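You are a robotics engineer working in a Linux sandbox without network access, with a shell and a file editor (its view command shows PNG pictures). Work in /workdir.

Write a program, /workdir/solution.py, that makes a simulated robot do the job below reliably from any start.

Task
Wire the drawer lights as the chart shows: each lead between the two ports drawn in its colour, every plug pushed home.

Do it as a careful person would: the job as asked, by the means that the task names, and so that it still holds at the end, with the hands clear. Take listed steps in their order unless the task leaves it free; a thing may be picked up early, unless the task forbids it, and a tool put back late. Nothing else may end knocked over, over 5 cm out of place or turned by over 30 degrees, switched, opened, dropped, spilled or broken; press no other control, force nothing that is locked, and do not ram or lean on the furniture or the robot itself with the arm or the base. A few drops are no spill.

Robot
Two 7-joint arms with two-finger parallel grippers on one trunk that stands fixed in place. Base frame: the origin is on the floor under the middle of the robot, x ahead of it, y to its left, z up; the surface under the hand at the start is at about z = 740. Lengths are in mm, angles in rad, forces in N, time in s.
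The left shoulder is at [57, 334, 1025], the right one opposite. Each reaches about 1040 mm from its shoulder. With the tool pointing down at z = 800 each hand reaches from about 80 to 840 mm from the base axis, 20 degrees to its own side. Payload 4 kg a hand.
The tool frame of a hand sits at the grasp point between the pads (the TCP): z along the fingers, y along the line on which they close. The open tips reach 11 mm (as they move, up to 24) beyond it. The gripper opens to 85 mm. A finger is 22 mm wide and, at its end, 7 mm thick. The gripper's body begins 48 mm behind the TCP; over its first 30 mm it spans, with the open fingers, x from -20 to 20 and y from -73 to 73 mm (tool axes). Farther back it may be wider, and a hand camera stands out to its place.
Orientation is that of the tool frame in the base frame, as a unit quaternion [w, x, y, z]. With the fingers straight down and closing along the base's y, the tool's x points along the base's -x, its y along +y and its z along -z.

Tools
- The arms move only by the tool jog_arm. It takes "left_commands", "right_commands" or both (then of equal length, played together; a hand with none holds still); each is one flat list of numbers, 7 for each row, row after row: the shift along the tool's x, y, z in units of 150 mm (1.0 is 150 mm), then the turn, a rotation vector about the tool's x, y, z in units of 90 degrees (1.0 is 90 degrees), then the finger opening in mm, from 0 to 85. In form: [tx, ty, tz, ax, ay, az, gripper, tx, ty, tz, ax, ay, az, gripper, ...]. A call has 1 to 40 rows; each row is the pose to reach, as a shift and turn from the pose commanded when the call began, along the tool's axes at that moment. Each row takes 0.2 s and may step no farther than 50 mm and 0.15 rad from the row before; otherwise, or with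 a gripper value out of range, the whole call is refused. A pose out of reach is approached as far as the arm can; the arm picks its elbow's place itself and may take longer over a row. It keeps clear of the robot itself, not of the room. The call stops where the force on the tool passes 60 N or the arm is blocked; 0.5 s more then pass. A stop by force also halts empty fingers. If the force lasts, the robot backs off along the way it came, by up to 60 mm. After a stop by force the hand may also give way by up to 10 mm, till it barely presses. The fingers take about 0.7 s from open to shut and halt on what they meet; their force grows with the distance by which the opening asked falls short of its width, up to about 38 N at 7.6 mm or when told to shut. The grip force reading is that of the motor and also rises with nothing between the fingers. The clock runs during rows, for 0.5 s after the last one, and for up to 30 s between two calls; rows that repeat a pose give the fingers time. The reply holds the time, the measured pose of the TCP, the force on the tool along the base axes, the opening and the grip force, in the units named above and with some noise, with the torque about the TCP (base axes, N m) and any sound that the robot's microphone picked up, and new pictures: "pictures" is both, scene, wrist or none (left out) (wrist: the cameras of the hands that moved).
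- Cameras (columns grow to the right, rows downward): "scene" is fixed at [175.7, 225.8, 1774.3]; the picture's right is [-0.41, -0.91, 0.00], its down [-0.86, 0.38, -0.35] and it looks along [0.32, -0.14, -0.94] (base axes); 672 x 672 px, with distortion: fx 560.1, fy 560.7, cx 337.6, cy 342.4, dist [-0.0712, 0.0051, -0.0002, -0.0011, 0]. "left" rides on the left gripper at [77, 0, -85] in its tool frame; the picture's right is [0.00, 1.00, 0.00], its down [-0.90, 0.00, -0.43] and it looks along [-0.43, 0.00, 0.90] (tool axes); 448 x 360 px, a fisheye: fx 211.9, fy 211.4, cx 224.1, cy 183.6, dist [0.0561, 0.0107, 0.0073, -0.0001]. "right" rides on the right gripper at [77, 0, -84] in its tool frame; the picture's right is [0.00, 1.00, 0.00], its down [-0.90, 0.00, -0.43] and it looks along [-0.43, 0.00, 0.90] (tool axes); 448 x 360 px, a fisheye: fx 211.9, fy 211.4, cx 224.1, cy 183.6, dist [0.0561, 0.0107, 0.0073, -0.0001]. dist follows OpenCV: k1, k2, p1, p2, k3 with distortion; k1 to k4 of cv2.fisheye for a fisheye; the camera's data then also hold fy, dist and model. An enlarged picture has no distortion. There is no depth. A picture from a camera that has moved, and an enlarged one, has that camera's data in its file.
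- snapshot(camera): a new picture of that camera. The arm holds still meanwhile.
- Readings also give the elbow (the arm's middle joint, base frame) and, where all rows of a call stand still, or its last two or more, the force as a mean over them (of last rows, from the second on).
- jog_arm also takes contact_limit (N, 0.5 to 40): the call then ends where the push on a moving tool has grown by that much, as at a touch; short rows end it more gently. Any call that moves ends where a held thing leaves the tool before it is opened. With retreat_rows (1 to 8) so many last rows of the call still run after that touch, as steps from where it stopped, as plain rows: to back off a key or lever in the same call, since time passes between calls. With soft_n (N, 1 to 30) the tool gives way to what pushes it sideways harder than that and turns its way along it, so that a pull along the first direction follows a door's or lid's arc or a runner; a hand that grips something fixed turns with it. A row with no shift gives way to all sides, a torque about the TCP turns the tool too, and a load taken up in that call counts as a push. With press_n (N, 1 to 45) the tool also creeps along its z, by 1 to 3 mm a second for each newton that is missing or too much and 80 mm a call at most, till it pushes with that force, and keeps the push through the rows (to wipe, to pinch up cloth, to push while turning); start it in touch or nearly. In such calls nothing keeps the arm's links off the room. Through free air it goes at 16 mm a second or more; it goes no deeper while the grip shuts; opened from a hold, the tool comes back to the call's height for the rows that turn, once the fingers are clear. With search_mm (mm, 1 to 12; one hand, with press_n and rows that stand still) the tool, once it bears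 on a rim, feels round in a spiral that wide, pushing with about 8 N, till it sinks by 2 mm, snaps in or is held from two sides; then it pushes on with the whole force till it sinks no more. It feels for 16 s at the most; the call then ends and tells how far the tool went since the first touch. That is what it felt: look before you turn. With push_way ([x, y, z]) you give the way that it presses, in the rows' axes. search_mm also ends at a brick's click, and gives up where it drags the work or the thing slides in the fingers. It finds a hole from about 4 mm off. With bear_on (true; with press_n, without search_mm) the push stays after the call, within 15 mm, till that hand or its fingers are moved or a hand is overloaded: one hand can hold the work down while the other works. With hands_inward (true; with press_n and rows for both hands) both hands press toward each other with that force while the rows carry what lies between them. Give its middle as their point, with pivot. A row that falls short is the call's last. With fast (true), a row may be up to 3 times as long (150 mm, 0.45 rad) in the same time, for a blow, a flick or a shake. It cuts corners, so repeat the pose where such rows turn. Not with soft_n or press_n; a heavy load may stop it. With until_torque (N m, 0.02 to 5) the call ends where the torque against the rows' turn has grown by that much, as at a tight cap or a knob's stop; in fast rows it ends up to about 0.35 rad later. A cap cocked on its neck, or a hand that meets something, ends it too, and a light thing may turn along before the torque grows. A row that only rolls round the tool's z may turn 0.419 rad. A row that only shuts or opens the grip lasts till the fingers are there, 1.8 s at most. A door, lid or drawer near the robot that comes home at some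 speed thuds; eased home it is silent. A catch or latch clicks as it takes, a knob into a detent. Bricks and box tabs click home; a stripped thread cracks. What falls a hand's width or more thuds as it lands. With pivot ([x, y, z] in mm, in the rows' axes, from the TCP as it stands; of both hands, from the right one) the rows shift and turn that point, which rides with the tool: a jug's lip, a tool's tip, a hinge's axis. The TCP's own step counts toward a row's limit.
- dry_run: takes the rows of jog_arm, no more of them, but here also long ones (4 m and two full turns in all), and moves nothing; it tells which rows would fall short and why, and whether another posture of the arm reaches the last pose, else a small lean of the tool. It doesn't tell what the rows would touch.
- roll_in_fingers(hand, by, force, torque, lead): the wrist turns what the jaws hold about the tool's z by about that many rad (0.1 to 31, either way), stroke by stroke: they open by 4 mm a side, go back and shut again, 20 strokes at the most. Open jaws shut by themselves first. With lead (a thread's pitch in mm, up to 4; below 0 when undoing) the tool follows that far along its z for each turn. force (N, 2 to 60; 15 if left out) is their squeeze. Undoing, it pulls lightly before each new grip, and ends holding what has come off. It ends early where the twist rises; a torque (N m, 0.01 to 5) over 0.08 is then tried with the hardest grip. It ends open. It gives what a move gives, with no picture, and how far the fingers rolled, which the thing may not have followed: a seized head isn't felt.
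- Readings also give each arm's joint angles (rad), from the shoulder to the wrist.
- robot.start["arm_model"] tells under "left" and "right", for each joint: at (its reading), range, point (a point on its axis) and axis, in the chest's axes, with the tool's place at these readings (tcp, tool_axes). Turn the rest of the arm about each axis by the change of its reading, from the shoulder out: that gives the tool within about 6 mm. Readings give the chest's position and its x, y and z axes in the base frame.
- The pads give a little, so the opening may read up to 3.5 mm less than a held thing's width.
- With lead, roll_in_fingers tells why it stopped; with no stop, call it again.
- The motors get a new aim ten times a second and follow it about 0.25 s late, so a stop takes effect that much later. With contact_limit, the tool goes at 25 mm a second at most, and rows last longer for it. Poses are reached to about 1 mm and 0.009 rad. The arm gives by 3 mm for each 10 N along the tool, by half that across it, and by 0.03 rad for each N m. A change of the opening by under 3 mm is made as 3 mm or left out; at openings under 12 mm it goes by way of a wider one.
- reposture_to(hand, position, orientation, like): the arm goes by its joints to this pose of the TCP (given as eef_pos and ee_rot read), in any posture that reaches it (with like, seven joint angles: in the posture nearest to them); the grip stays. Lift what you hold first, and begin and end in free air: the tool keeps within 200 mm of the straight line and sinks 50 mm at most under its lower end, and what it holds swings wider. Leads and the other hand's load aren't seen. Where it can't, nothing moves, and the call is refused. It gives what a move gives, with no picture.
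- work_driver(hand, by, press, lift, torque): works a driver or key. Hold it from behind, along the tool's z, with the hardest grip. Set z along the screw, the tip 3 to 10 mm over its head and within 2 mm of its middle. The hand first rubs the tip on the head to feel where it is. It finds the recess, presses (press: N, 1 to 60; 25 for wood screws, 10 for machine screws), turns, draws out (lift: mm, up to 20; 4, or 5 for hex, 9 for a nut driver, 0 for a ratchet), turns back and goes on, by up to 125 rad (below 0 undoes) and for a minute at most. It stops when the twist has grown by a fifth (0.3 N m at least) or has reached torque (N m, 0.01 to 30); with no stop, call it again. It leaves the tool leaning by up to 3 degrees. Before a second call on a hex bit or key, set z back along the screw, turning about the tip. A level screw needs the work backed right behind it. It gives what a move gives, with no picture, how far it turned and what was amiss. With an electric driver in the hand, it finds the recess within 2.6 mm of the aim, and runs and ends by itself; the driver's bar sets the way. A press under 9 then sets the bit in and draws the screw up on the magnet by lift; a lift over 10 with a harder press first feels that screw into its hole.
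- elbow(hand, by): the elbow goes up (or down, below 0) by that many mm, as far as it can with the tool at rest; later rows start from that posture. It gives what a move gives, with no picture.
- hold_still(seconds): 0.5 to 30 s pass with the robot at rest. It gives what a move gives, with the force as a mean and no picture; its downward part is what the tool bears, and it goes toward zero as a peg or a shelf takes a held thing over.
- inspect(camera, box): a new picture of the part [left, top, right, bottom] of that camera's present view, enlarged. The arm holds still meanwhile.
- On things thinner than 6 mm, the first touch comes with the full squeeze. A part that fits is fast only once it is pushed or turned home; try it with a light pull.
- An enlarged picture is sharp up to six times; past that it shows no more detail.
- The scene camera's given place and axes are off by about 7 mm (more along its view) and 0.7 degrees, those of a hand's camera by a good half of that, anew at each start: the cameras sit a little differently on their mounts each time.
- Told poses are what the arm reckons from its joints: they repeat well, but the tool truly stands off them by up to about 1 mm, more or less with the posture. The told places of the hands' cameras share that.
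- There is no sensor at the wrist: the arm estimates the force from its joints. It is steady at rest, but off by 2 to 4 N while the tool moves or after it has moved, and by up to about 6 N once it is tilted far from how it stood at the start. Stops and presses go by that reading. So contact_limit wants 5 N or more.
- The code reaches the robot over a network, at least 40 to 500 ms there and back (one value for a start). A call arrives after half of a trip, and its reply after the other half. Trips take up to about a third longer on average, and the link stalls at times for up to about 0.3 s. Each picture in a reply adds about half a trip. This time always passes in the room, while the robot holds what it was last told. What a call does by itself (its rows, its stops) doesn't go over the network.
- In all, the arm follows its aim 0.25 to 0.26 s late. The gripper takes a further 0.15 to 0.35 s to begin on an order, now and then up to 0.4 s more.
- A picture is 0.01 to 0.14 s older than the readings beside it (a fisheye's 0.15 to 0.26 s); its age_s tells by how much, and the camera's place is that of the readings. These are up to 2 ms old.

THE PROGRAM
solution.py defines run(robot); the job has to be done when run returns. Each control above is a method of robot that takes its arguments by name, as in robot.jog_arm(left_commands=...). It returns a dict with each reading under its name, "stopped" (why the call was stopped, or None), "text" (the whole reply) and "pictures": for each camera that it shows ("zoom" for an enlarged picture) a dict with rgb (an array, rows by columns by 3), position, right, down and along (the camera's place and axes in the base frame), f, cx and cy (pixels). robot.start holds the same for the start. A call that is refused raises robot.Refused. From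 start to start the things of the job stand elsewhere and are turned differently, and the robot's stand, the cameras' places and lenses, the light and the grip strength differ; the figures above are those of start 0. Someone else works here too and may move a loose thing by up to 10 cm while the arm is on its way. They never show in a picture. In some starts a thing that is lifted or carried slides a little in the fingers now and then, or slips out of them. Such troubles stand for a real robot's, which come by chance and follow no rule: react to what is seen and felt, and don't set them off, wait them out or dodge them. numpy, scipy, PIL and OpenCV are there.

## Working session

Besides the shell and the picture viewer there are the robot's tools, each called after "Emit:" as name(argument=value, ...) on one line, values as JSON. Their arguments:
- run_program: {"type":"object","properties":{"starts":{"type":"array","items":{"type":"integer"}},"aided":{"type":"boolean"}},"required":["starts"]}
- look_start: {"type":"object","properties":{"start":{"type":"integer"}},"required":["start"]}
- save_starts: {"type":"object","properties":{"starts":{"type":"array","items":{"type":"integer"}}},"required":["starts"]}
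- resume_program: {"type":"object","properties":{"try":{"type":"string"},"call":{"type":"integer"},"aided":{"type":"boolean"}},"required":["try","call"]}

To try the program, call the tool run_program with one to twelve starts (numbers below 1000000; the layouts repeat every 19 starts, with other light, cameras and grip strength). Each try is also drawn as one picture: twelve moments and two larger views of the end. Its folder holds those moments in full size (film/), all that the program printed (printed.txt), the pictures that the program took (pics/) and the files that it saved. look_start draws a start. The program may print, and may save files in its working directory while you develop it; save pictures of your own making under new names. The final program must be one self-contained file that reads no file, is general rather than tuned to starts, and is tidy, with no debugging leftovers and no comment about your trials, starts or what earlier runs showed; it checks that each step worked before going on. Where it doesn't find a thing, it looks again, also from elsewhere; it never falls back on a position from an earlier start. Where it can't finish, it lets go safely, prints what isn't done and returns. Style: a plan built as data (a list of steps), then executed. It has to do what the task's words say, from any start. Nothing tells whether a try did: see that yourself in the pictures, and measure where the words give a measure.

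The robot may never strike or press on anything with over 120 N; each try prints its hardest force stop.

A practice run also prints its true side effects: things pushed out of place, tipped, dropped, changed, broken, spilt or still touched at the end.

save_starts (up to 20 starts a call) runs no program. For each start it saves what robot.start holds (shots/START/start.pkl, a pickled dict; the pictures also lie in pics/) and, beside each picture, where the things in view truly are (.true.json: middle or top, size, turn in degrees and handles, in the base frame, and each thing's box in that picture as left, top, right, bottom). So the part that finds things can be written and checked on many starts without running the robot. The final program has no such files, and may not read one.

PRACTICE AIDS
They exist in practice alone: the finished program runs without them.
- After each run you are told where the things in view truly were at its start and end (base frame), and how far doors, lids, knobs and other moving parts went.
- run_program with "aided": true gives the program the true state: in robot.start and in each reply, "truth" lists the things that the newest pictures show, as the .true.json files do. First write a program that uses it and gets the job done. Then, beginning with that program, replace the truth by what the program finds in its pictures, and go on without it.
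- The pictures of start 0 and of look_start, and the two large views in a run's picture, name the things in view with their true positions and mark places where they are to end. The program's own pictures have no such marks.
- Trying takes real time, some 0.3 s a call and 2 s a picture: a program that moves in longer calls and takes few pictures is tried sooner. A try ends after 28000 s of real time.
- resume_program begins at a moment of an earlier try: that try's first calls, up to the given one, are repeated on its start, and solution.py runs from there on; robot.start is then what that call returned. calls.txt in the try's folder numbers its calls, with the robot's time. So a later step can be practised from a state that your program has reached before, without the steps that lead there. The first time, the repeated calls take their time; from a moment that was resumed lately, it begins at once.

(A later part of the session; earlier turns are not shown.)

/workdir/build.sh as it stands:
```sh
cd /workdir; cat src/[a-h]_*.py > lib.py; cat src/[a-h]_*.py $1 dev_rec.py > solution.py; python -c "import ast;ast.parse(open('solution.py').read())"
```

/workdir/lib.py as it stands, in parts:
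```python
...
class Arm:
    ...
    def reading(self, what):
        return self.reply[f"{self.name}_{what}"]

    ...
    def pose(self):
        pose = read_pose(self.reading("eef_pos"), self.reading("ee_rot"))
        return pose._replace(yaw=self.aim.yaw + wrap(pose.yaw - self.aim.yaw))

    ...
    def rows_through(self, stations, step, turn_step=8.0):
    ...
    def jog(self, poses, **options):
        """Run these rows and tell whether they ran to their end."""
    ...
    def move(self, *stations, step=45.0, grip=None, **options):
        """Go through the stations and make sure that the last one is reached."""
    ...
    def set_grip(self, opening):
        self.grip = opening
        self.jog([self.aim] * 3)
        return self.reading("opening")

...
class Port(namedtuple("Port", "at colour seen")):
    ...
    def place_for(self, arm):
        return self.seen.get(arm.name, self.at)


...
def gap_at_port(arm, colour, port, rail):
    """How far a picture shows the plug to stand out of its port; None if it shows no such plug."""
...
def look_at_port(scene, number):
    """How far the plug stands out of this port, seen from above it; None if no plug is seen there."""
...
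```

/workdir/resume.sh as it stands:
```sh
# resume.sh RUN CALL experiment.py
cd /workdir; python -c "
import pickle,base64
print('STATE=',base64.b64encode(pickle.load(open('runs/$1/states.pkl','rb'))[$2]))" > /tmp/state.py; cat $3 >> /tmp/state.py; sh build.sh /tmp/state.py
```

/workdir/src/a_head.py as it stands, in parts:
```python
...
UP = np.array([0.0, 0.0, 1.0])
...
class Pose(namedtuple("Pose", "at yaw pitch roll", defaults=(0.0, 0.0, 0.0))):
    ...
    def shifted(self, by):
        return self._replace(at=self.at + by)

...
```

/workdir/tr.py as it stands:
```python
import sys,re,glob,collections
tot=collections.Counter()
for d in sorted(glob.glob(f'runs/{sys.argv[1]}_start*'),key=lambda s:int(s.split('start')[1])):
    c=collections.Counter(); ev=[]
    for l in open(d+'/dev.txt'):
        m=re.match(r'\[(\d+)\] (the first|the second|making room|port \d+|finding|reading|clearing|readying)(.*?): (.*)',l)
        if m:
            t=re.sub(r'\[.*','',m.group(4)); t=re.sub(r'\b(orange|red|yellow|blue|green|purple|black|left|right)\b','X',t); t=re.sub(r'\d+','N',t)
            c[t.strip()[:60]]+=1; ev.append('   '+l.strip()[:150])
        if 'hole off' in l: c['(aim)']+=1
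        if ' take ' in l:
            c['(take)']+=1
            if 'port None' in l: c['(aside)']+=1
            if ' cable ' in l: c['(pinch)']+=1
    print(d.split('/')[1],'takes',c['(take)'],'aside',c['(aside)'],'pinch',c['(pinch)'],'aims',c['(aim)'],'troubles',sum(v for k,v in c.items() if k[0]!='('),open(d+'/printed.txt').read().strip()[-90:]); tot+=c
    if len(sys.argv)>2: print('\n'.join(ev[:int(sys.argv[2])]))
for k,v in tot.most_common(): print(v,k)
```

Emit:
run_program(starts=[123,125,129,130,131,132,144,119,124,116,121,127], aided=false)

```text
start 123: the program ran to its end; ended at 1651 s after 722 calls; force stops 0; side effects: none; picture: runs/034_start123/film.png
truly, at the start (base frame, mm): orange lead middle [318.0, 174.0, 744.0]; orange plug middle [420.0, 171.0, 747.0], turned -106.0 degrees; orange plug middle [425.0, 142.0, 746.0], turned -98.0 degrees; red lead middle [307.0, 399.0, 743.0]; red plug middle [417.0, 408.0, 746.0], turned -97.0 degrees; red plug middle [411.0, 362.0, 746.0], turned -97.0 degrees; yellow lead middle [394.0, -31.0, 743.0]; yellow plug middle [493.0, -77.0, 746.0], turned -126.0 degrees; yellow plug middle [466.0, -114.0, 746.0], turned -126.0 degrees; blue lead middle [347.0, 225.0, 744.0]; blue plug middle [448.0, 270.0, 746.0], turned -76.0 degrees; blue plug middle [455.0, 229.0, 746.0], turned -77.0 degrees; green lead middle [421.0, -248.0, 743.0]; green plug middle [529.0, -276.0, 746.0], turned -124.0 degrees; green plug middle [504.0, -314.0, 746.0], turned -124.0 degrees; purple lead middle [442.0, 89.0, 743.0]
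truly, at the end (base frame, mm): orange lead middle [488.0, 389.0, 757.0]; orange plug middle [592.0, 425.0, 774.0], turned -90.0 degrees; orange plug middle [592.0, 350.0, 774.0], turned -90.0 degrees; red lead middle [488.0, 268.0, 754.0]; red plug middle [591.0, 305.0, 774.0], turned -90.0 degrees; red plug middle [592.0, 225.0, 774.0], turned -90.0 degrees; yellow lead middle [501.0, 73.0, 756.0]; yellow plug middle [592.0, 180.0, 774.0], turned -89.0 degrees; yellow plug middle [591.0, -35.0, 774.0], turned -91.0 degrees; blue lead middle [496.0, 12.0, 756.0]; blue plug middle [592.0, 102.0, 774.0], turned -90.0 degrees; blue plug middle [592.0, -77.0, 774.0], turned -90.0 degrees; green lead middle [492.0, -46.0, 757.0]; green plug middle [592.0, 35.0, 774.0], turned -90.0 degrees; green plug middle [592.0, -119.0, 774.0], turned -90.0 degrees; purple lead middle [489.0, -226.0, 758.0]
All leads are wired.

start 125: the program ran to its end; ended at 1857 s after 872 calls; force stops 0; side effects: none; picture: runs/034_start125/film.png
truly, at the start (base frame, mm): orange lead middle [550.0, 182.0, 744.0]; orange plug middle [653.0, 218.0, 746.0], turned -83.0 degrees; orange plug middle [660.0, 175.0, 746.0], turned -85.0 degrees; red lead middle [477.0, 434.0, 743.0]; red plug middle [582.0, 465.0, 746.0], turned -86.0 degrees; red plug middle [585.0, 419.0, 746.0], turned -86.0 degrees; yellow lead middle [522.0, 3.0, 743.0]; yellow plug middle [628.0, 31.0, 746.0], turned -87.0 degrees; yellow plug middle [630.0, -15.0, 746.0], turned -87.0 degrees; blue lead middle [483.0, 296.0, 743.0]; blue plug middle [591.0, 308.0, 746.0], turned -96.0 degrees; blue plug middle [586.0, 262.0, 746.0], turned -96.0 degrees; green lead middle [504.0, -256.0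, 745.0]; green plug middle [616.0, -282.0, 746.0], turned -114.0 degrees; green plug middle [576.0, -337.0, 746.0], turned -122.0 degrees; purple lead middle [539.0, 136.0, 744.0]
truly, at the end (base frame, mm): orange lead middle [588.0, 439.0, 756.0]; orange plug middle [692.0, 475.0, 774.0], turned -90.0 degrees; orange plug middle [692.0, 400.0, 774.0], turned -90.0 degrees; red lead middle [588.0, 318.0, 756.0]; red plug middle [692.0, 355.0, 774.0], turned -90.0 degrees; red plug middle [692.0, 275.0, 775.0], turned -90.0 degrees; yellow lead middle [601.0, 123.0, 756.0]; yellow plug middle [692.0, 230.0, 774.0], turned -89.0 degrees; yellow plug middle [691.0, 15.0, 774.0], turned -91.0 degrees; blue lead middle [595.0, 64.0, 756.0]; blue plug middle [692.0, 152.0, 774.0], turned -90.0 degrees; blue plug middle [692.0, -27.0, 774.0], turned -90.0 degrees; green lead middle [593.0, 6.0, 757.0]; green plug middle [692.0, 85.0, 774.0], turned -90.0 degrees; green plug middle [691.0, -69.0, 774.0], turned -90.0 degrees; purple lead middle [589.0, -169.0, 757.0]
All leads are wired.

start 129: the program ran to its end; ended at 1459 s after 691 calls; force stops 0; side effects: none; picture: runs/034_start129/film.png
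truly, at the start (base frame, mm): orange lead middle [400.0, 86.0, 743.0]; orange plug middle [488.0, 150.0, 746.0], turned -67.0 degrees; orange plug middle [508.0, 109.0, 746.0], turned -67.0 degrees; red lead middle [251.0, 383.0, 743.0]; red plug middle [357.0, 409.0, 746.0], turned -88.0 degrees; red plug middle [358.0, 363.0, 746.0], turned -88.0 degrees; yellow lead middle [396.0, -106.0, 743.0]; yellow plug middle [488.0, -47.0, 746.0], turned -69.0 degrees; yellow plug middle [504.0, -90.0, 746.0], turned -69.0 degrees; blue lead middle [281.0, 182.0, 743.0]; blue plug middle [361.0, 256.0, 746.0], turned -60.0 degrees; blue plug middle [384.0, 216.0, 746.0], turned -60.0 degrees; green lead middle [338.0, -308.0, 743.0]; green plug middle [443.0, -275.0, 746.0], turned -84.0 degrees; green plug middle [447.0, -321.0, 746.0], turned -84.0 degrees; purple lead middle [341.0, 67.0, 744.0]
truly, at the end (base frame, mm): orange lead middle [437.0, 386.0, 756.0]; orange plug middle [541.0, 425.0, 774.0], turned -90.0 degrees; orange plug middle [541.0, 350.0, 774.0], turned -90.0 degrees; red lead middle [437.0, 262.0, 756.0]; red plug middle [542.0, 305.0, 774.0], turned -90.0 degrees; red plug middle [542.0, 225.0, 774.0], turned -90.0 degrees; yellow lead middle [451.0, 72.0, 756.0]; yellow plug middle [542.0, 179.0, 774.0], turned -89.0 degrees; yellow plug middle [542.0, -35.0, 774.0], turned -90.0 degrees; blue lead middle [445.0, 14.0, 756.0]; blue plug middle [541.0, 102.0, 774.0], turned -89.0 degrees; blue plug middle [541.0, -77.0, 774.0], turned -90.0 degrees; green lead middle [443.0, -43.0, 756.0]; green plug middle [542.0, 35.0, 774.0], turned -90.0 degrees; green plug middle [542.0, -119.0, 774.0], turned -90.0 degrees; purple lead middle [439.0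, -218.0, 757.0]
All leads are wired.

start 130: the program ran to its end; ended at 1311 s after 683 calls; force stops 0; side effects: none; picture: runs/034_start130/film.png
truly, at the start (base frame, mm): orange lead middle [484.0, 293.0, 745.0]; orange plug middle [595.0, 294.0, 746.0], turned -97.0 degrees; orange plug middle [582.0, 251.0, 747.0], turned -100.0 degrees; red lead middle [336.0, 467.0, 742.0]; red plug middle [439.0, 504.0, 746.0], turned -82.0 degrees; red plug middle [445.0, 459.0, 746.0], turned -82.0 degrees; yellow lead middle [441.0, 72.0, 743.0]; yellow plug middle [549.0, 56.0, 746.0], turned -111.0 degrees; yellow plug middle [532.0, 13.0, 746.0], turned -111.0 degrees; blue lead middle [483.0, 365.0, 743.0]; blue plug middle [579.0, 421.0, 746.0], turned -69.0 degrees; blue plug middle [590.0, 376.0, 746.0], turned -76.0 degrees; green lead middle [511.0, -238.0, 743.0]; green plug middle [583.0, -156.0, 746.0], turned -53.0 degrees; green plug middle [610.0, -193.0, 746.0], turned -53.0 degrees; purple lead middle [504.0, 222.0, 744.0]
truly, at the end (base frame, mm): orange lead middle [537.0, 485.0, 758.0]; orange plug middle [641.0, 525.0, 775.0], turned -90.0 degrees; orange plug middle [641.0, 450.0, 774.0], turned -90.0 degrees; red lead middle [537.0, 368.0, 756.0]; red plug middle [641.0, 405.0, 774.0], turned -90.0 degrees; red plug middle [642.0, 325.0, 774.0], turned -90.0 degrees; yellow lead middle [551.0, 172.0, 756.0]; yellow plug middle [640.0, 280.0, 774.0], turned -89.0 degrees; yellow plug middle [642.0, 65.0, 774.0], turned -90.0 degrees; blue lead middle [545.0, 113.0, 756.0]; blue plug middle [642.0, 202.0, 774.0], turned -90.0 degrees; blue plug middle [642.0, 23.0, 774.0], turned -90.0 degrees; green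 lead middle [542.0, 58.0, 756.0]; green plug middle [642.0, 135.0, 774.0], turned -90.0 degrees; green plug middle [642.0, -19.0, 774.0], turned -90.0 degrees; purple lead middle [538.0, -122.0, 758.0]
All leads are wired.

start 131: the program ran to its end; ended at 1546 s after 718 calls; force stops 0; side effects: none; picture: runs/034_start131/film.png
truly, at the start (base frame, mm): orange lead middle [376.0, 101.0, 743.0]; orange plug middle [480.0, 132.0, 746.0], turned -85.0 degrees; orange plug middle [484.0, 87.0, 746.0], turned -85.0 degrees; red lead middle [430.0, 304.0, 743.0]; red plug middle [517.0, 372.0, 746.0], turned -64.0 degrees; red plug middle [537.0, 330.0, 746.0], turned -64.0 degrees; yellow lead middle [493.0, -53.0, 745.0]; yellow plug middle [600.0, -75.0, 746.0], turned -116.0 degrees; yellow plug middle [580.0, -117.0, 746.0], turned -116.0 degrees; blue lead middle [500.0, 208.0, 743.0]; blue plug middle [594.0, 264.0, 746.0], turned -72.0 degrees; blue plug middle [608.0, 220.0, 746.0], turned -72.0 degrees; green lead middle [417.0, -338.0, 743.0]; green plug middle [518.0, -298.0, 746.0], turned -81.0 degrees; green plug middle [526.0, -344.0, 746.0], turned -81.0 degrees; purple lead middle [378.0, -38.0, 743.0]
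truly, at the end (base frame, mm): orange lead middle [538.0, 390.0, 756.0]; orange plug middle [642.0, 425.0, 774.0], turned -90.0 degrees; orange plug middle [642.0, 350.0, 774.0], turned -90.0 degrees; red lead middle [538.0, 268.0, 755.0]; red plug middle [642.0, 305.0, 774.0], turned -90.0 degrees; red plug middle [642.0, 225.0, 775.0], turned -90.0 degrees; yellow lead middle [550.0, 72.0, 755.0]; yellow plug middle [642.0, 180.0, 774.0], turned -89.0 degrees; yellow plug middle [640.0, -35.0, 774.0], turned -91.0 degrees; blue lead middle [545.0, 14.0, 756.0]; blue plug middle [642.0, 101.0, 774.0], turned -89.0 degrees; blue plug middle [641.0, -77.0, 774.0], turned -91.0 degrees; green lead middle [542.0, -40.0, 757.0]; green plug middle [642.0, 35.0, 774.0], turned -90.0 degrees; green plug middle [641.0, -119.0, 774.0], turned -90.0 degrees; purple lead middle [539.0, -217.0, 757.0]
All leads are wired.

start 132: the program ran to its end; ended at 1378 s after 719 calls; force stops 0; side effects: none; picture: runs/034_start132/film.png
truly, at the start (base frame, mm): orange lead middle [358.0, 260.0, 743.0]; orange plug middle [460.0, 298.0, 746.0], turned -82.0 degrees; orange plug middle [467.0, 253.0, 746.0], turned -82.0 degrees; red lead middle [365.0, 497.0, 743.0]; red plug middle [469.0, 531.0, 746.0], turned -84.0 degrees; red plug middle [474.0, 486.0, 746.0], turned -84.0 degrees; yellow lead middle [431.0, 57.0, 744.0]; yellow plug middle [533.0, 18.0, 746.0], turned -123.0 degrees; yellow plug middle [507.0, -21.0, 746.0], turned -124.0 degrees; blue lead middle [414.0, 391.0, 743.0]; blue plug middle [521.0, 411.0, 746.0], turned -92.0 degrees; blue plug middle [520.0, 365.0, 746.0], turned -92.0 degrees; green lead middle [433.0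, -317.0, 743.0]; green plug middle [506.0, -235.0, 746.0], turned -54.0 degrees; green plug middle [533.0, -272.0, 746.0], turned -54.0 degrees; purple lead middle [348.0, 102.0, 743.0]
truly, at the end (base frame, mm): orange lead middle [487.0, 491.0, 756.0]; orange plug middle [592.0, 525.0, 774.0], turned -90.0 degrees; orange plug middle [591.0, 450.0, 774.0], turned -91.0 degrees; red lead middle [488.0, 369.0, 755.0]; red plug middle [592.0, 405.0, 774.0], turned -90.0 degrees; red plug middle [592.0, 325.0, 774.0], turned -90.0 degrees; yellow lead middle [501.0, 172.0, 756.0]; yellow plug middle [592.0, 279.0, 774.0], turned -89.0 degrees; yellow plug middle [592.0, 65.0, 774.0], turned -90.0 degrees; blue lead middle [495.0, 114.0, 756.0]; blue plug middle [592.0, 202.0, 774.0], turned -90.0 degrees; blue plug middle [592.0, 23.0, 774.0], turned -90.0 degrees; green lead middle [492.0, 57.0, 756.0]; green plug middle [592.0, 135.0, 775.0], turned -90.0 degrees; green plug middle [592.0, -19.0, 774.0], turned -90.0 degrees; purple lead middle [489.0, -121.0, 757.0]
All leads are wired.

start 144: the program ran to its end; ended at 1764 s after 858 calls; force stops 0; side effects: none; picture: runs/034_start144/film.png
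truly, at the start (base frame, mm): orange lead middle [550.0, 182.0, 744.0]; orange plug middle [653.0, 218.0, 746.0], turned -83.0 degrees; orange plug middle [660.0, 175.0, 746.0], turned -85.0 degrees; red lead middle [477.0, 434.0, 743.0]; red plug middle [582.0, 465.0, 746.0], turned -86.0 degrees; red plug middle [585.0, 419.0, 746.0], turned -86.0 degrees; yellow lead middle [522.0, 3.0, 743.0]; yellow plug middle [628.0, 31.0, 746.0], turned -87.0 degrees; yellow plug middle [630.0, -15.0, 746.0], turned -87.0 degrees; blue lead middle [483.0, 296.0, 743.0]; blue plug middle [591.0, 308.0, 746.0], turned -96.0 degrees; blue plug middle [586.0, 262.0, 746.0], turned -96.0 degrees; green lead middle [504.0, -256.0, 745.0]; green plug middle [616.0, -282.0, 746.0], turned -114.0 degrees; green plug middle [576.0, -337.0, 746.0], turned -122.0 degrees; purple lead middle [539.0, 136.0, 744.0]
truly, at the end (base frame, mm): orange lead middle [588.0, 439.0, 755.0]; orange plug middle [692.0, 475.0, 774.0], turned -90.0 degrees; orange plug middle [692.0, 400.0, 774.0], turned -90.0 degrees; red lead middle [587.0, 317.0, 756.0]; red plug middle [691.0, 355.0, 774.0], turned -90.0 degrees; red plug middle [692.0, 275.0, 775.0], turned -90.0 degrees; yellow lead middle [601.0, 121.0, 756.0]; yellow plug middle [692.0, 230.0, 774.0], turned -89.0 degrees; yellow plug middle [692.0, 15.0, 774.0], turned -91.0 degrees; blue lead middle [595.0, 63.0, 756.0]; blue plug middle [692.0, 152.0, 774.0], turned -90.0 degrees; blue plug middle [692.0, -27.0, 774.0], turned -91.0 degrees; green lead middle [599.0, 9.0, 768.0]; green plug middle [691.0, -69.0, 773.0], turned 90.0 degrees; green plug middle [692.0, 84.0, 774.0], turned 92.0 degrees; purple lead middle [588.0,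 -171.0, 760.0]
All leads are wired.

start 119: the program ran to its end; ended at 1422 s after 745 calls; force stops 0; side effects: none; picture: runs/034_start119/film.png
truly, at the start (base frame, mm): orange lead middle [542.0, 171.0, 743.0]; orange plug middle [647.0, 142.0, 746.0], turned -118.0 degrees; orange plug middle [626.0, 101.0, 746.0], turned -118.0 degrees; red lead middle [391.0, 361.0, 742.0]; red plug middle [499.0, 379.0, 746.0], turned -93.0 degrees; red plug middle [496.0, 333.0, 746.0], turned -93.0 degrees; yellow lead middle [459.0, -114.0, 744.0]; yellow plug middle [546.0, -42.0, 747.0], turned -59.0 degrees; yellow plug middle [560.0, -86.0, 747.0], turned -59.0 degrees; blue lead middle [411.0, 230.0, 743.0]; blue plug middle [507.0, 283.0, 746.0], turned -74.0 degrees; blue plug middle [519.0, 239.0, 746.0], turned -74.0 degrees; green lead middle [427.0, -209.0, 743.0]; green plug middle [533.0, -237.0, 746.0], turned -117.0 degrees; green plug middle [512.0, -278.0, 746.0], turned -117.0 degrees; purple lead middle [550.0, -51.0, 743.0]
truly, at the end (base frame, mm): orange lead middle [587.0, 387.0, 757.0]; orange plug middle [690.0, 425.0, 774.0], turned -90.0 degrees; orange plug middle [692.0, 350.0, 774.0], turned -90.0 degrees; red lead middle [587.0, 268.0, 756.0]; red plug middle [692.0, 305.0, 774.0], turned -90.0 degrees; red plug middle [691.0, 225.0, 774.0], turned -90.0 degrees; yellow lead middle [601.0, 72.0, 756.0]; yellow plug middle [692.0, 180.0, 774.0], turned -89.0 degrees; yellow plug middle [692.0, -35.0, 774.0], turned -91.0 degrees; blue lead middle [595.0, 13.0, 756.0]; blue plug middle [691.0, 101.0, 774.0], turned -89.0 degrees; blue plug middle [692.0, -77.0, 774.0], turned -90.0 degrees; green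 lead middle [592.0, -43.0, 756.0]; green plug middle [692.0, 35.0, 774.0], turned -90.0 degrees; green plug middle [692.0, -119.0, 774.0], turned -90.0 degrees; purple lead middle [588.0, -220.0, 757.0]
All leads are wired.

start 124: the program ran to its end; ended at 1750 s after 718 calls; force stops 0; side effects: none; picture: runs/034_start124/film.png
truly, at the start (base frame, mm): orange lead middle [551.0, 267.0, 743.0]; orange plug middle [660.0, 277.0, 746.0], turned -97.0 degrees; orange plug middle [655.0, 232.0, 746.0], turned -97.0 degrees; red lead middle [435.0, 456.0, 743.0]; red plug middle [541.0, 487.0, 746.0], turned -86.0 degrees; red plug middle [543.0, 441.0, 746.0], turned -86.0 degrees; yellow lead middle [456.0, 29.0, 743.0]; yellow plug middle [562.0, 53.0, 746.0], turned -89.0 degrees; yellow plug middle [563.0, 7.0, 747.0], turned -89.0 degrees; blue lead middle [522.0, 348.0, 743.0]; blue plug middle [621.0, 395.0, 746.0], turned -77.0 degrees; blue plug middle [631.0, 350.0, 746.0], turned -77.0 degrees; green lead middle [526.0, -233.0, 743.0]; green plug middle [630.0, -199.0, 746.0], turned -84.0 degrees; green plug middle [635.0, -245.0, 746.0], turned -84.0 degrees; purple lead middle [469.0, 219.0, 743.0]
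truly, at the end (base frame, mm): orange lead middle [587.0, 490.0, 756.0]; orange plug middle [691.0, 525.0, 774.0], turned -90.0 degrees; orange plug middle [692.0, 450.0, 774.0], turned -90.0 degrees; red lead middle [588.0, 368.0, 756.0]; red plug middle [692.0, 405.0, 774.0], turned -90.0 degrees; red plug middle [692.0, 325.0, 775.0], turned -90.0 degrees; yellow lead middle [601.0, 172.0, 756.0]; yellow plug middle [691.0, 279.0, 774.0], turned -89.0 degrees; yellow plug middle [692.0, 65.0, 774.0], turned -90.0 degrees; blue lead middle [595.0, 112.0, 756.0]; blue plug middle [692.0, 202.0, 774.0], turned -90.0 degrees; blue plug middle [692.0, 23.0, 774.0], turned -91.0 degrees; green lead middle [592.0, 58.0, 756.0]; green plug middle [692.0, 135.0, 775.0], turned -90.0 degrees; green plug middle [691.0, -19.0, 774.0], turned -90.0 degrees; purple lead middle [589.0, -121.0, 756.0]
All leads are wired.

start 116: the program ran to its end; ended at 1572 s after 722 calls; force stops 0; side effects: none; picture: runs/034_start116/film.png
truly, at the start (base frame, mm): orange lead middle [336.0, 185.0, 743.0]; orange plug middle [444.0, 198.0, 746.0], turned -95.0 degrees; orange plug middle [440.0, 153.0, 746.0], turned -95.0 degrees; red lead middle [453.0, 453.0, 743.0]; red plug middle [553.0, 497.0, 746.0], turned -78.0 degrees; red plug middle [562.0, 452.0, 746.0], turned -78.0 degrees; yellow lead middle [421.0, -101.0, 743.0]; yellow plug middle [499.0, -25.0, 746.0], turned -58.0 degrees; yellow plug middle [523.0, -64.0, 746.0], turned -58.0 degrees; blue lead middle [336.0, 359.0, 743.0]; blue plug middle [442.0, 333.0, 746.0], turned -116.0 degrees; blue plug middle [422.0, 292.0, 746.0], turned -116.0 degrees; green lead middle [364.0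, -229.0, 743.0]; green plug middle [472.0, -208.0, 746.0], turned -92.0 degrees; green plug middle [470.0, -256.0, 746.0], turned -87.0 degrees; purple lead middle [373.0, 72.0, 743.0]
truly, at the end (base frame, mm): orange lead middle [487.0, 440.0, 756.0]; orange plug middle [592.0, 475.0, 774.0], turned -90.0 degrees; orange plug middle [591.0, 400.0, 774.0], turned -90.0 degrees; red lead middle [488.0, 318.0, 755.0]; red plug middle [592.0, 355.0, 774.0], turned -90.0 degrees; red plug middle [592.0, 275.0, 774.0], turned -90.0 degrees; yellow lead middle [501.0, 122.0, 755.0]; yellow plug middle [592.0, 230.0, 774.0], turned -90.0 degrees; yellow plug middle [591.0, 15.0, 774.0], turned -91.0 degrees; blue lead middle [495.0, 64.0, 756.0]; blue plug middle [592.0, 152.0, 774.0], turned -90.0 degrees; blue plug middle [591.0, -27.0, 774.0], turned -91.0 degrees; green lead middle [493.0, 10.0, 757.0]; green plug middle [592.0, 85.0, 774.0], turned -90.0 degrees; green plug middle [592.0, -69.0, 774.0], turned -90.0 degrees; purple lead middle [489.0, -170.0, 757.0]
All leads are wired.

start 121: the program ran to its end; ended at 1441 s after 743 calls; force stops 0; side effects: none; picture: runs/034_start121/film.png
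truly, at the start (base frame, mm): orange lead middle [400.0, 241.0, 743.0]; orange plug middle [506.0, 260.0, 746.0], turned -88.0 degrees; orange plug middle [508.0, 214.0, 746.0], turned -88.0 degrees; red lead middle [303.0, 451.0, 743.0]; red plug middle [346.0, 550.0, 746.0], turned -39.0 degrees; red plug middle [392.0, 521.0, 746.0], turned -41.0 degrees; yellow lead middle [305.0, -1.0, 743.0]; yellow plug middle [412.0, 24.0, 746.0], turned -89.0 degrees; yellow plug middle [413.0, -22.0, 746.0], turned -89.0 degrees; blue lead middle [318.0, 381.0, 744.0]; blue plug middle [421.0, 328.0, 746.0], turned -124.0 degrees; blue plug middle [390.0, 314.0, 746.0], turned -114.0 degrees; green lead middle [402.0, -258.0, 743.0]; green plug middle [494.0, -200.0, 746.0], turned -70.0 degrees; green plug middle [510.0, -243.0, 746.0], turned -70.0 degrees; purple lead middle [339.0, 161.0, 743.0]
truly, at the end (base frame, mm): orange lead middle [438.0, 493.0, 756.0]; orange plug middle [542.0, 525.0, 774.0], turned -90.0 degrees; orange plug middle [542.0, 450.0, 774.0], turned -90.0 degrees; red lead middle [438.0, 369.0, 755.0]; red plug middle [542.0, 405.0, 774.0], turned -90.0 degrees; red plug middle [542.0, 325.0, 775.0], turned -91.0 degrees; yellow lead middle [452.0, 173.0, 755.0]; yellow plug middle [542.0, 280.0, 774.0], turned -90.0 degrees; yellow plug middle [542.0, 65.0, 774.0], turned -91.0 degrees; blue lead middle [446.0, 112.0, 758.0]; blue plug middle [542.0, 23.0, 774.0], turned 90.0 degrees; blue plug middle [542.0, 202.0, 774.0], turned 91.0 degrees; green lead middle [442.0, 59.0, 757.0]; green plug middle [542.0, 135.0, 774.0], turned -90.0 degrees; green plug middle [542.0, -19.0, 774.0], turned -90.0 degrees; purple lead middle [439.0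, -117.0, 757.0]
All leads are wired.

start 127: the program ran to its end; ended at 1629 s after 731 calls; force stops 0; side effects: none; picture: runs/034_start127/film.png
truly, at the start (base frame, mm): orange lead middle [442.0, 98.0, 743.0]; orange plug middle [539.0, 148.0, 746.0], turned -75.0 degrees; orange plug middle [551.0, 104.0, 746.0], turned -75.0 degrees; red lead middle [481.0, 388.0, 743.0]; red plug middle [590.0, 397.0, 746.0], turned -98.0 degrees; red plug middle [584.0, 351.0, 746.0], turned -98.0 degrees; yellow lead middle [505.0, -78.0, 743.0]; yellow plug middle [604.0, -125.0, 746.0], turned -128.0 degrees; yellow plug middle [576.0, -161.0, 746.0], turned -128.0 degrees; blue lead middle [412.0, 228.0, 743.0]; blue plug middle [514.0, 267.0, 746.0], turned -81.0 degrees; blue plug middle [521.0, 222.0, 746.0], turned -81.0 degrees; green lead middle [375.0, -352.0, 743.0]; green plug middle [474.0, -306.0, 746.0], turned -77.0 degrees; green plug middle [484.0, -351.0, 746.0], turned -77.0 degrees; purple lead middle [499.0, 12.0, 743.0]
truly, at the end (base frame, mm): orange lead middle [537.0, 339.0, 757.0]; orange plug middle [642.0, 375.0, 774.0], turned -90.0 degrees; orange plug middle [641.0, 300.0, 775.0], turned -90.0 degrees; red lead middle [538.0, 218.0, 754.0]; red plug middle [641.0, 255.0, 773.0], turned -90.0 degrees; red plug middle [642.0, 175.0, 774.0], turned -90.0 degrees; yellow lead middle [551.0, 22.0, 756.0]; yellow plug middle [642.0, 130.0, 774.0], turned -89.0 degrees; yellow plug middle [642.0, -85.0, 774.0], turned -91.0 degrees; blue lead middle [545.0, -36.0, 756.0]; blue plug middle [640.0, 52.0, 774.0], turned -89.0 degrees; blue plug middle [642.0, -127.0, 774.0], turned -90.0 degrees; green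 lead middle [542.0, -90.0, 757.0]; green plug middle [642.0, -15.0, 774.0], turned -90.0 degrees; green plug middle [641.0, -169.0, 775.0], turned -90.0 degrees; purple lead middle [539.0, -270.0, 756.0]
All leads are wired.
```

```bash
cd /workdir; python tr.py 034 | tail -40; python t13.py 034 | tail -20; for s in 130 131; do echo == $s; grep -n "STEP the .* yellow\|push\|eased\|home? yellow" runs/034_start$s/dev.txt | grep -A7 "yellow plug" | cut -c1-160; grep "home? yellow" runs/034_start$s/dev.txt; done
```

```text
034_start116 takes 16 aside 2 pinch 0 aims 14 troubles 0 All leads are wired.
034_start119 takes 16 aside 2 pinch 0 aims 17 troubles 0 All leads are wired.
034_start121 takes 17 aside 2 pinch 0 aims 14 troubles 1 All leads are wired.
034_start123 takes 16 aside 2 pinch 0 aims 14 troubles 0 All leads are wired.
034_start124 takes 16 aside 2 pinch 0 aims 14 troubles 0 All leads are wired.
034_start125 takes 21 aside 4 pinch 0 aims 15 troubles 4 All leads are wired.
034_start127 takes 16 aside 2 pinch 0 aims 15 troubles 0 All leads are wired.
034_start129 takes 15 aside 1 pinch 0 aims 14 troubles 0 All leads are wired.
034_start130 takes 15 aside 1 pinch 0 aims 14 troubles 0 All leads are wired.
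034_start131 takes 16 aside 2 pinch 0 aims 14 troubles 0 All leads are wired.
034_start132 takes 16 aside 2 pinch 0 aims 14 troubles 0 All leads are wired.
034_start144 takes 21 aside 4 pinch 0 aims 15 troubles 4 All leads are wired.
201 (take)
174 (aim)
26 (aside)
4 the X plug has shifted in the fingers
2 the X lead came along with it
2 the fingers shut to N mm, not on the X plug alone
1 the X plug does not lie as it seemed
034_start12 801 green L rise -8.3 over 2.2 q 1.0 1.0 axis -8.5 aims 1 z 0.1 d 9.3 F 20.0 first [4.2, 0.1, -0.9]
034_start14 747 green R rise -7.5 over 2.4 q 1.0 1.0 axis -7.4 aims 1 z 0.5 d 8.4 F 20.0 first [4.0, 0.0, -0.4]
034_start11 611 green R rise -7.3 over 1.7 q 1.0 1.0 axis -7.2 aims 1 z 0.1 d 9.4 F 27.0 first [3.9, -0.1, -1.0]
034_start12 610 green R rise -5.3 over 1.1 q 1.0 1.0 axis -5.0 aims 1 z -0.3 d 9.6 F 27.0 first [3.8, -0.1, -1.4]
034_start12 634 green R rise -4.8 over 0.9 q 1.0 1.0 axis -4.9 aims 1 z -0.7 d 9.4 F 27.0 first [3.9, -0.3, -1.3]
034_start13 608 green R rise -4.7 over 0.7 q 1.0 1.0 axis -4.9 aims 1 z -0.1 d 9.3 F 27.0 first [2.3, 0.7, -1.0]
034_start12 579 red L rise -4.2 over 1.8 q 1.0 1.0 axis -4.4 aims 2 z 1.4 d 7.6 F 20.0 first [-0.3, -0.6, -0.5]
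034_start14 417 black R rise -4.1 over 2.2 q 1.0 0.69 axis -4.6 aims 1 z 0.8 d 7.5 F 20.0 first [3.3, 0.2, -0.1]
034_start11 575 red L rise -4.0 over 0.1 q 1.0 1.0 axis -4.4 aims 1 z -0.5 d 9.3 F 27.0 first [3.1, -0.6, -1.3]
034_start11 673 green L rise -4.0 over 1.5 q 1.0 1.0 axis -4.1 aims 1 z -0.2 d 9.4 F 27.0 first [3.2, -0.3, -0.9]
034_start12 577 red L rise -3.7 over 0.8 q 1.0 1.0 axis -3.9 aims 1 z -0.1 d 9.4 F 20.0 first [4.5, -0.5, -1.0]
034_start12 620 green L rise -3.7 over 1.2 q 1.0 1.0 axis -3.8 aims 1 z 0.0 d 9.0 F 20.0 first [4.2, -0.1, -0.9]
034_start13 614 green L rise -3.7 over 1.0 q 1.0 1.0 axis -3.7 aims 1 z 0.4 d 9.2 F 20.0 first [4.3, 0.0, -0.8]
034_start13 572 red L rise -3.6 over 0.1 q 1.0 1.0 axis -3.6 aims 1 z -1.3 d 10.3 F 20.0 first [5.4, -0.3, -2.2]
034_start11 254 black R rise -2.7 over 1.9 q 0.56 0.73 axis 0.2 aims 3 z -4.3 d 9.5 F 20.0 first [1.1, 0.3, -0.9]
034_start13 291 purple R rise -1.6 over 0.5 q 1.0 1.0 axis 6.1 aims 1 z -0.1 d 8.0 F 20.0 first [3.7, 0.0, -1.2]
034_start12 476 purple L rise -0.9 over 1.0 q 1.0 1.0 axis -6.1 aims 1 z -0.3 d 9.4 F 27.0 first [3.6, -0.3, -1.0]
034_start11 522 blue R rise -0.6 over -0.4 q 1.0 1.0 axis -0.1 aims 2 z 1.1 d 8.1 F 27.0 first [-0.1, 0.3, -0.5]
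034_start14 453 purple L rise -0.0 over -0.3 q 1.0 1.0 axis -5.9 aims 1 z 0.1 d 9.1 F 27.0 first [3.4, -0.5, -0.8]
034_start14 786 green R rise 5.4 over 1.1 q 1.0 1.0 axis 5.5 aims 1 z -1.8 d 9.5 F 20.0 first [4.6, 0.1, -2.7]
== 130
122:[360] STEP the first yellow plug
133:[388]   push 14.0 tip [ 3.8 -0.2 -1. ] [-11.6, -0.3, 2.2] [ 0.1 -0.9  0. ]  751.0
134:[389]   push 20.0 tip [ 8.1 -0.4 -1.1] [-14.0, 0.3, 2.3] [ 0.2 -1.   0. ] heard: snap 752.4
135:[390]   eased [ 8.  -0.5 -1.1] [-1.4, -0.1, -3.1]
136:[394]   home? yellow [-0.5 -0.1 -0. ] 1.0
137:[397] STEP the second yellow plug
148:[420]   push 14.0 tip [ 4.2 -0.2 -1.1] [-10.8, 2.0, 0.6] [ 0.2 -0.3 -0.2]  803.4
149:[421]   push 20.0 tip [ 9.1 -0.1 -1.2] [-12.4, 3.5, 1.9] [ 0.3 -0.3 -0.1] heard: snap 805.0
150:[422]   eased [ 9.1 -0.2 -1.1] [-0.8, 1.4, -4.2]
151:[426]   home? yellow [ 0.6 -0.2 -0. ] 1.0
164:[456]   push 14.0 tip [ 3.5 -0.  -1.3] [-13.5, 3.4, 2.5] [ 0.1 -1.   0.1]  889.8
165:[457]   push 20.0 tip [ 4.8 -0.2 -1.2] [-19.4, 4.3, 4.4] [-0.  -1.6  0.1]  891.1
166:[458]   push 27.0 tip [ 9.6 -0.2 -1.4] [-22.0, 6.8, 2.8] [ 0.1 -1.6  0.2] heard: snap 892.5
[394]   home? yellow [-0.5 -0.1 -0. ] 1.0
[426]   home? yellow [ 0.6 -0.2 -0. ] 1.0
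[654]   home? yellow [-0.6 -0.7  0. ] 1.0
[663]   home? yellow [ 0.8 -0.2 -0. ] 1.0
== 131
128:[383] STEP the first yellow plug
139:[411]   push 14.0 tip [ 4.2 -0.4 -1.1] [-11.1, 0.3, 4.6] [-0.2 -0.8  0.1]  893.0
140:[412]   push 20.0 tip [ 8.9 -0.4 -0.8] [-12.8, 0.1, 4.2] [-0.3 -0.9  0.1] heard: snap 894.8
141:[413]   eased [ 8.9 -0.4 -0.8] [0.0, 0.3, 0.5]
142:[417]   home? yellow [ 0.3  0.1 -0. ] 1.0
143:[420] STEP the second yellow plug
154:[446]   push 14.0 tip [ 4.2  0.2 -1.1] [-10.7, -2.2, -0.2] [ 0.2 -0.7 -0.5]  959.5
155:[447]   push 20.0 tip [ 8.5  0.3 -1.2] [-14.9, -3.6, 1.0] [ 0.2 -1.1  0. ] heard: snap 961.1
156:[448]   eased [ 8.5  0.2 -1.1] [-3.0, 0.0, -3.8]
157:[452]   home? yellow [-0.5 -0.1 -0. ] 1.0
170:[480]   push 14.0 tip [ 3.7 -0.3 -0.7] [-9.8, 0.9, 3.1] [ 0.  -0.8  0. ]  1059.4
171:[481]   push 20.0 tip [ 8.8 -0.4 -0.8] [-13.0, 1.4, 4.7] [ 0.  -0.9  0. ] heard: snap 1061.0
172:[482]   eased [ 8.8 -0.4 -0.7] [0.5, -0.7, -1.7]
[417]   home? yellow [ 0.3  0.1 -0. ] 1.0
[452]   home? yellow [-0.5 -0.1 -0. ] 1.0
[689]   home? yellow [ 0.6 -0.2 -0. ] 1.0
[699]   home? yellow [-0.6  0.1 -0. ] 1.0
```

View /workdir/runs/034_start144/film.png

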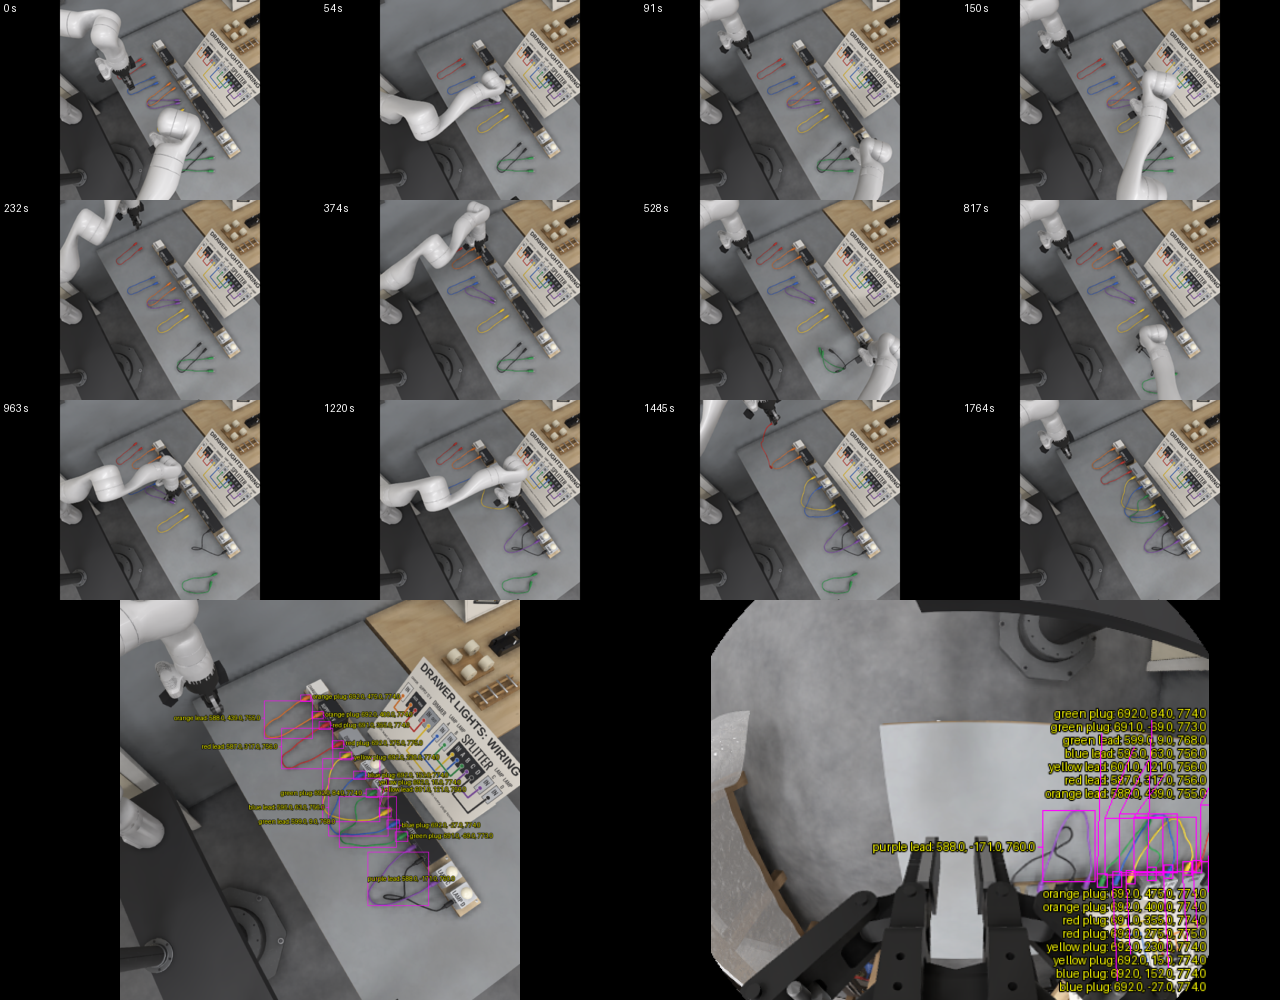

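```bash
cd /workdir; sed -n 122,136p runs/034_start130/dev.txt | cut -c1-150; cat > e12.py <<'EOF'
def experiment(scene):
    rail=scene.rail; arm=scene.left
    base=arm.aim
    print(arm.pose.at.round(2), arm.reading('contact_force'))
    for extra in (3.0,6.0,9.0):
        g=base.shifted(extra*rail.inward); arm.jog(arm.rows_through([g],2.0)+[g])
        print(extra, arm.pose.at.round(2), arm.reading('contact_force'), arm.heard)
    g=arm.pose; arm.jog(arm.rows_through([g],4.0)+[g]); print(arm.pose.at.round(2), arm.reading('contact_force'))
    arm.set_grip(22.0); arm.move(arm.aim.shifted(50*UP),step=10.0)
    gap_at_port(arm,'yellow',rail.ports[4].place_for(arm),rail)
    look_at_port(scene,4)
EOF
sh resume.sh 034_start130 389 e12.py
```

```text
[360] STEP the first yellow plug
[363]  find yellow 34 [(533.0, 13.0, -20, 1.35, 0.0, 0.0), (550.0, 56.0, -20, 1.35, 0.0, 0.0)]
[364]  take yellow  [550.  56. 746.] left [-20.   0.  -0.] port 4 cost -1 clock 686.1 [(525.0, 57.0, 1190.0, -20.0, 8.0, -2.0), (505.0, 105.0, 1190.0,
[367]   first [548.9  55.8 746.5] -20.8 1.0 guess [550.  56. 746.] -20
[370]   plug [549.2  55.2 745.5] -20.7 1.3 1.0 [0. 0.] over table -1.0
[370]   grasp z 765.4 shift 0.0
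[376]   opening 12.8 held [-2.8  0.6 18.8] [-1.     0.008  0.001] [-0.  -0.6  0.1]
[379]   in hand [-2.7  0.  18.8] [-1.    -0.     0.001] tip [-24.3   0.   18.8] 1.0 12.8
[381]   carried True [604. 280. 870.] [-2.6, 1.0, 0.6] 12.8
[384]   in hand [-2.8 -0.1 18.8] [-1.     0.001  0.001] tip [-24.4  -0.1  18.8] 1.0 12.8
[384]   hole off [0.   0.16 0.07] [0.69]
[388]   push 14.0 tip [ 3.8 -0.2 -1. ] [-11.6, -0.3, 2.2] [ 0.1 -0.9  0. ]  751.0
[389]   push 20.0 tip [ 8.1 -0.4 -1.1] [-14.0, 0.3, 2.3] [ 0.2 -1.   0. ] heard: snap 752.4
[390]   eased [ 8.  -0.5 -1.1] [-1.4, -0.1, -3.1]
[394]   home? yellow [-0.5 -0.1 -0. ] 1.0
```

Emit:
resume_program(try="034_start130", call=389, aided=false)

```text
start 130: the program ran to its end; ended at 766 s after 12 calls; force stops 0; side effects: none; picture: runs/035_start130/film.png
truly, at the start (base frame, mm): orange lead middle [484.0, 293.0, 745.0]; orange plug middle [595.0, 294.0, 746.0], turned -97.0 degrees; orange plug middle [582.0, 251.0, 747.0], turned -100.0 degrees; red lead middle [336.0, 467.0, 742.0]; red plug middle [439.0, 504.0, 746.0], turned -82.0 degrees; red plug middle [445.0, 459.0, 746.0], turned -82.0 degrees; yellow lead middle [441.0, 72.0, 743.0]; yellow plug middle [549.0, 56.0, 746.0], turned -111.0 degrees; yellow plug middle [532.0, 13.0, 746.0], turned -111.0 degrees; blue lead middle [483.0, 365.0, 743.0]; blue plug middle [579.0, 421.0, 746.0], turned -69.0 degrees; blue plug middle [590.0, 376.0, 746.0], turned -76.0 degrees; green lead middle [511.0, -238.0, 743.0]; green plug middle [583.0, -156.0, 746.0], turned -53.0 degrees; green plug middle [610.0, -193.0, 746.0], turned -53.0 degrees; purple lead middle [504.0, 222.0, 744.0]
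truly, at the end (base frame, mm): orange lead middle [537.0, 485.0, 758.0]; orange plug middle [641.0, 525.0, 775.0], turned -90.0 degrees; orange plug middle [641.0, 450.0, 774.0], turned -90.0 degrees; red lead middle [336.0, 467.0, 742.0]; red plug middle [439.0, 504.0, 747.0], turned -82.0 degrees; red plug middle [446.0, 458.0, 747.0], turned -83.0 degrees; yellow lead middle [492.0, 251.0, 749.0]; yellow plug middle [642.0, 280.0, 774.0], turned -90.0 degrees; yellow plug middle [444.0, 105.0, 747.0], turned 174.0 degrees; blue lead middle [483.0, 365.0, 743.0]; blue plug middle [579.0, 421.0, 746.0], turned -69.0 degrees; blue plug middle [590.0, 376.0, 746.0], turned -76.0 degrees; green lead middle [446.0, -312.0, 744.0]; green plug middle [555.0, -310.0, 748.0], turned -104.0 degrees; green plug middle [541.0, -373.0, 747.0], turned -112.0 degrees; purple lead middle [538.0, -122.0, 758.0]
```

```bash
cd /workdir; cat runs/035_start130/dev.txt
```

```text
[1] [638.6 279.7 793.4] [-14.0, 0.3, 2.2]
[2] 3.0 [639.9 279.7 793.3] [-19.0, 1.9, 3.6] heard: snap
[3] 6.0 [640.1 279.7 793.3] [-23.9, 2.5, 5.9] heard: snap
[4] 9.0 [640.9 279.9 792.8] [-27.6, 2.3, 6.5] heard: snap
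[5] [641.  279.8 792.8] [-2.4, 1.4, -2.9]
[9]   home? yellow [ 0.8 -0.2 -0. ] 1.0
[12]   home? yellow [ 0.8 -0.4 -0. ] 1.0
```

```bash
cd /workdir; python - <<'EOF'
import re,glob,numpy as np,collections
by=collections.defaultdict(list)
for d in sorted(glob.glob('runs/034_start*')):
    L=open(d+'/dev.txt').read().splitlines()
    i=[k for k,l in enumerate(L) if 'STEP port 1 from' in l][0]
    row=[]
    for l in L[i:]:
        m=re.search(r'home\? (\w+) \[ *([-\d.]+) +([-\d.]+).*\] ([\d.]+)',l)
        if m: row.append((m[1][:2],float(m[2]),float(m[4]))); by[m[1]].append((float(m[2]),float(m[4])))
    print(d[-3:],' '.join(f'{c}{g:+.1f}'+('' if q>0.8 else f'({q})') for c,g,q in row))
for c,v in by.items():
    v=np.array(v); print(c,np.percentile(v[:,0],[0,25,50,75,100]).round(2),v[:,1].min())
EOF
grep -h ": the\|: stop\|: no " runs/034_start*/dev.txt | grep -v push | cut -c1-150; grep -h "snap" runs/034_start*/dev.txt | grep push | awk '{print $3}' | sort | uniq -c
```

```text
116 or+0.7 or-0.2 re+0.7 re+0.5 ye+0.5 bl+0.6 gr+0.8 ye+0.1 bl+0.3 gr+0.1 pu+0.4 bl+0.5 pu+0.9 bl+0.9
119 or-0.6 or+0.6 re+0.8 re-0.2 ye+0.7 bl-0.2 gr+0.7 ye+0.6 bl+0.3 gr+0.7 pu+0.7 bl-0.9 pu+0.3 bl-0.3
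121 or+0.7 or+0.6 re+0.7 re+0.8 ye+0.8 bl+0.7 gr+0.8 ye+0.9 bl+0.7 gr+0.7 pu+0.9 bl+0.8 pu+0.9 bl+0.6
123 or+0.7 or+0.5 re-0.3 re+0.7 ye+0.5 bl+0.6 gr+0.8 ye-0.4 bl+0.8 gr+0.6 pu+0.6 bl+0.8 pu+0.6 bl+0.7
124 or-0.1 or+0.4 re+0.7 re+0.6 ye-0.2 bl+0.7 gr+0.7 ye+0.2 bl+0.4 gr+0.2 pu+0.6 bl-0.0 pu+0.5 bl+0.5
125 or+0.4 or+0.6 re+0.6 re+0.7 ye+0.5 bl+0.5 gr+0.7 ye-0.3 bl+0.5 gr+1.0 pu+0.6 bl+0.5 pu+0.6 bl+0.9
127 or+0.1 or-0.5 re-0.8 re+0.2 ye+0.3 bl-0.7 gr+1.0 ye+0.4 bl+0.5 gr+0.4 pu+0.4 bl+0.4 pu+0.5 bl+0.5
129 or+0.1 or-0.5 re+0.5 re+0.6 ye+0.7 bl-0.2 gr+0.8 ye+0.7 bl+0.1 gr+0.8 pu+0.7 bl+0.5 pu+0.4 bl+0.5
130 or+0.8 or+0.3 re+0.4 re+0.5 ye-0.6 bl+0.5 gr+0.6 ye+0.8 bl+0.6 gr+0.5 pu+0.7 bl+0.8 pu-0.3 bl+0.6
131 or+0.2 or+0.1 re+0.6 re+0.8 ye+0.6 bl+0.7 gr+0.7 ye-0.6 bl+0.3 gr-0.5 pu+0.4 bl+0.6 pu+0.7 bl+0.9
132 or+0.9 or-0.5 re+0.8 re+1.1 ye+0.8 bl+1.2 gr+0.8 ye+0.8 bl+0.9 gr+0.5 pu+0.5 bl+0.4 pu+0.8 bl+0.5
144 or+0.4 or+0.2 re-0.1 re+0.7 ye+0.9 bl+0.5 gr+0.7 ye+0.3 bl+0.3 gr+0.1 pu+0.4 bl+0.1 pu+0.5 bl+0.5
orange [-0.6   0.05  0.35  0.6   0.9 ] 1.0
red [-0.8   0.48  0.6   0.7   1.1 ] 1.0
yellow [-0.6   0.18  0.5   0.72  0.9 ] 1.0
blue [-0.7  0.3  0.5  0.7  1.2] 1.0
green [-0.5  0.5  0.7  0.8  1. ] 1.0
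purple [-0.3  0.4  0.6  0.7  0.9] 1.0
black [-0.9   0.48  0.5   0.72  0.9 ] 0.96
[475] the first blue plug: the blue plug has shifted in the fingers
[294] the first black plug: the green lead came along with it
[313] the first black plug: the green plug has shifted in the fingers
[372] the first black plug: the black plug has shifted in the fingers
[432] the second black plug: the fingers shut to 3 mm, not on the black plug alone
[292] the first black plug: the green lead came along with it
[312] the first black plug: the green plug has shifted in the fingers
[369] the first black plug: the fingers shut to 5 mm, not on the black plug alone
[413] the second black plug: the black plug does not lie as it seemed
    104 20.0
     66 27.0
```

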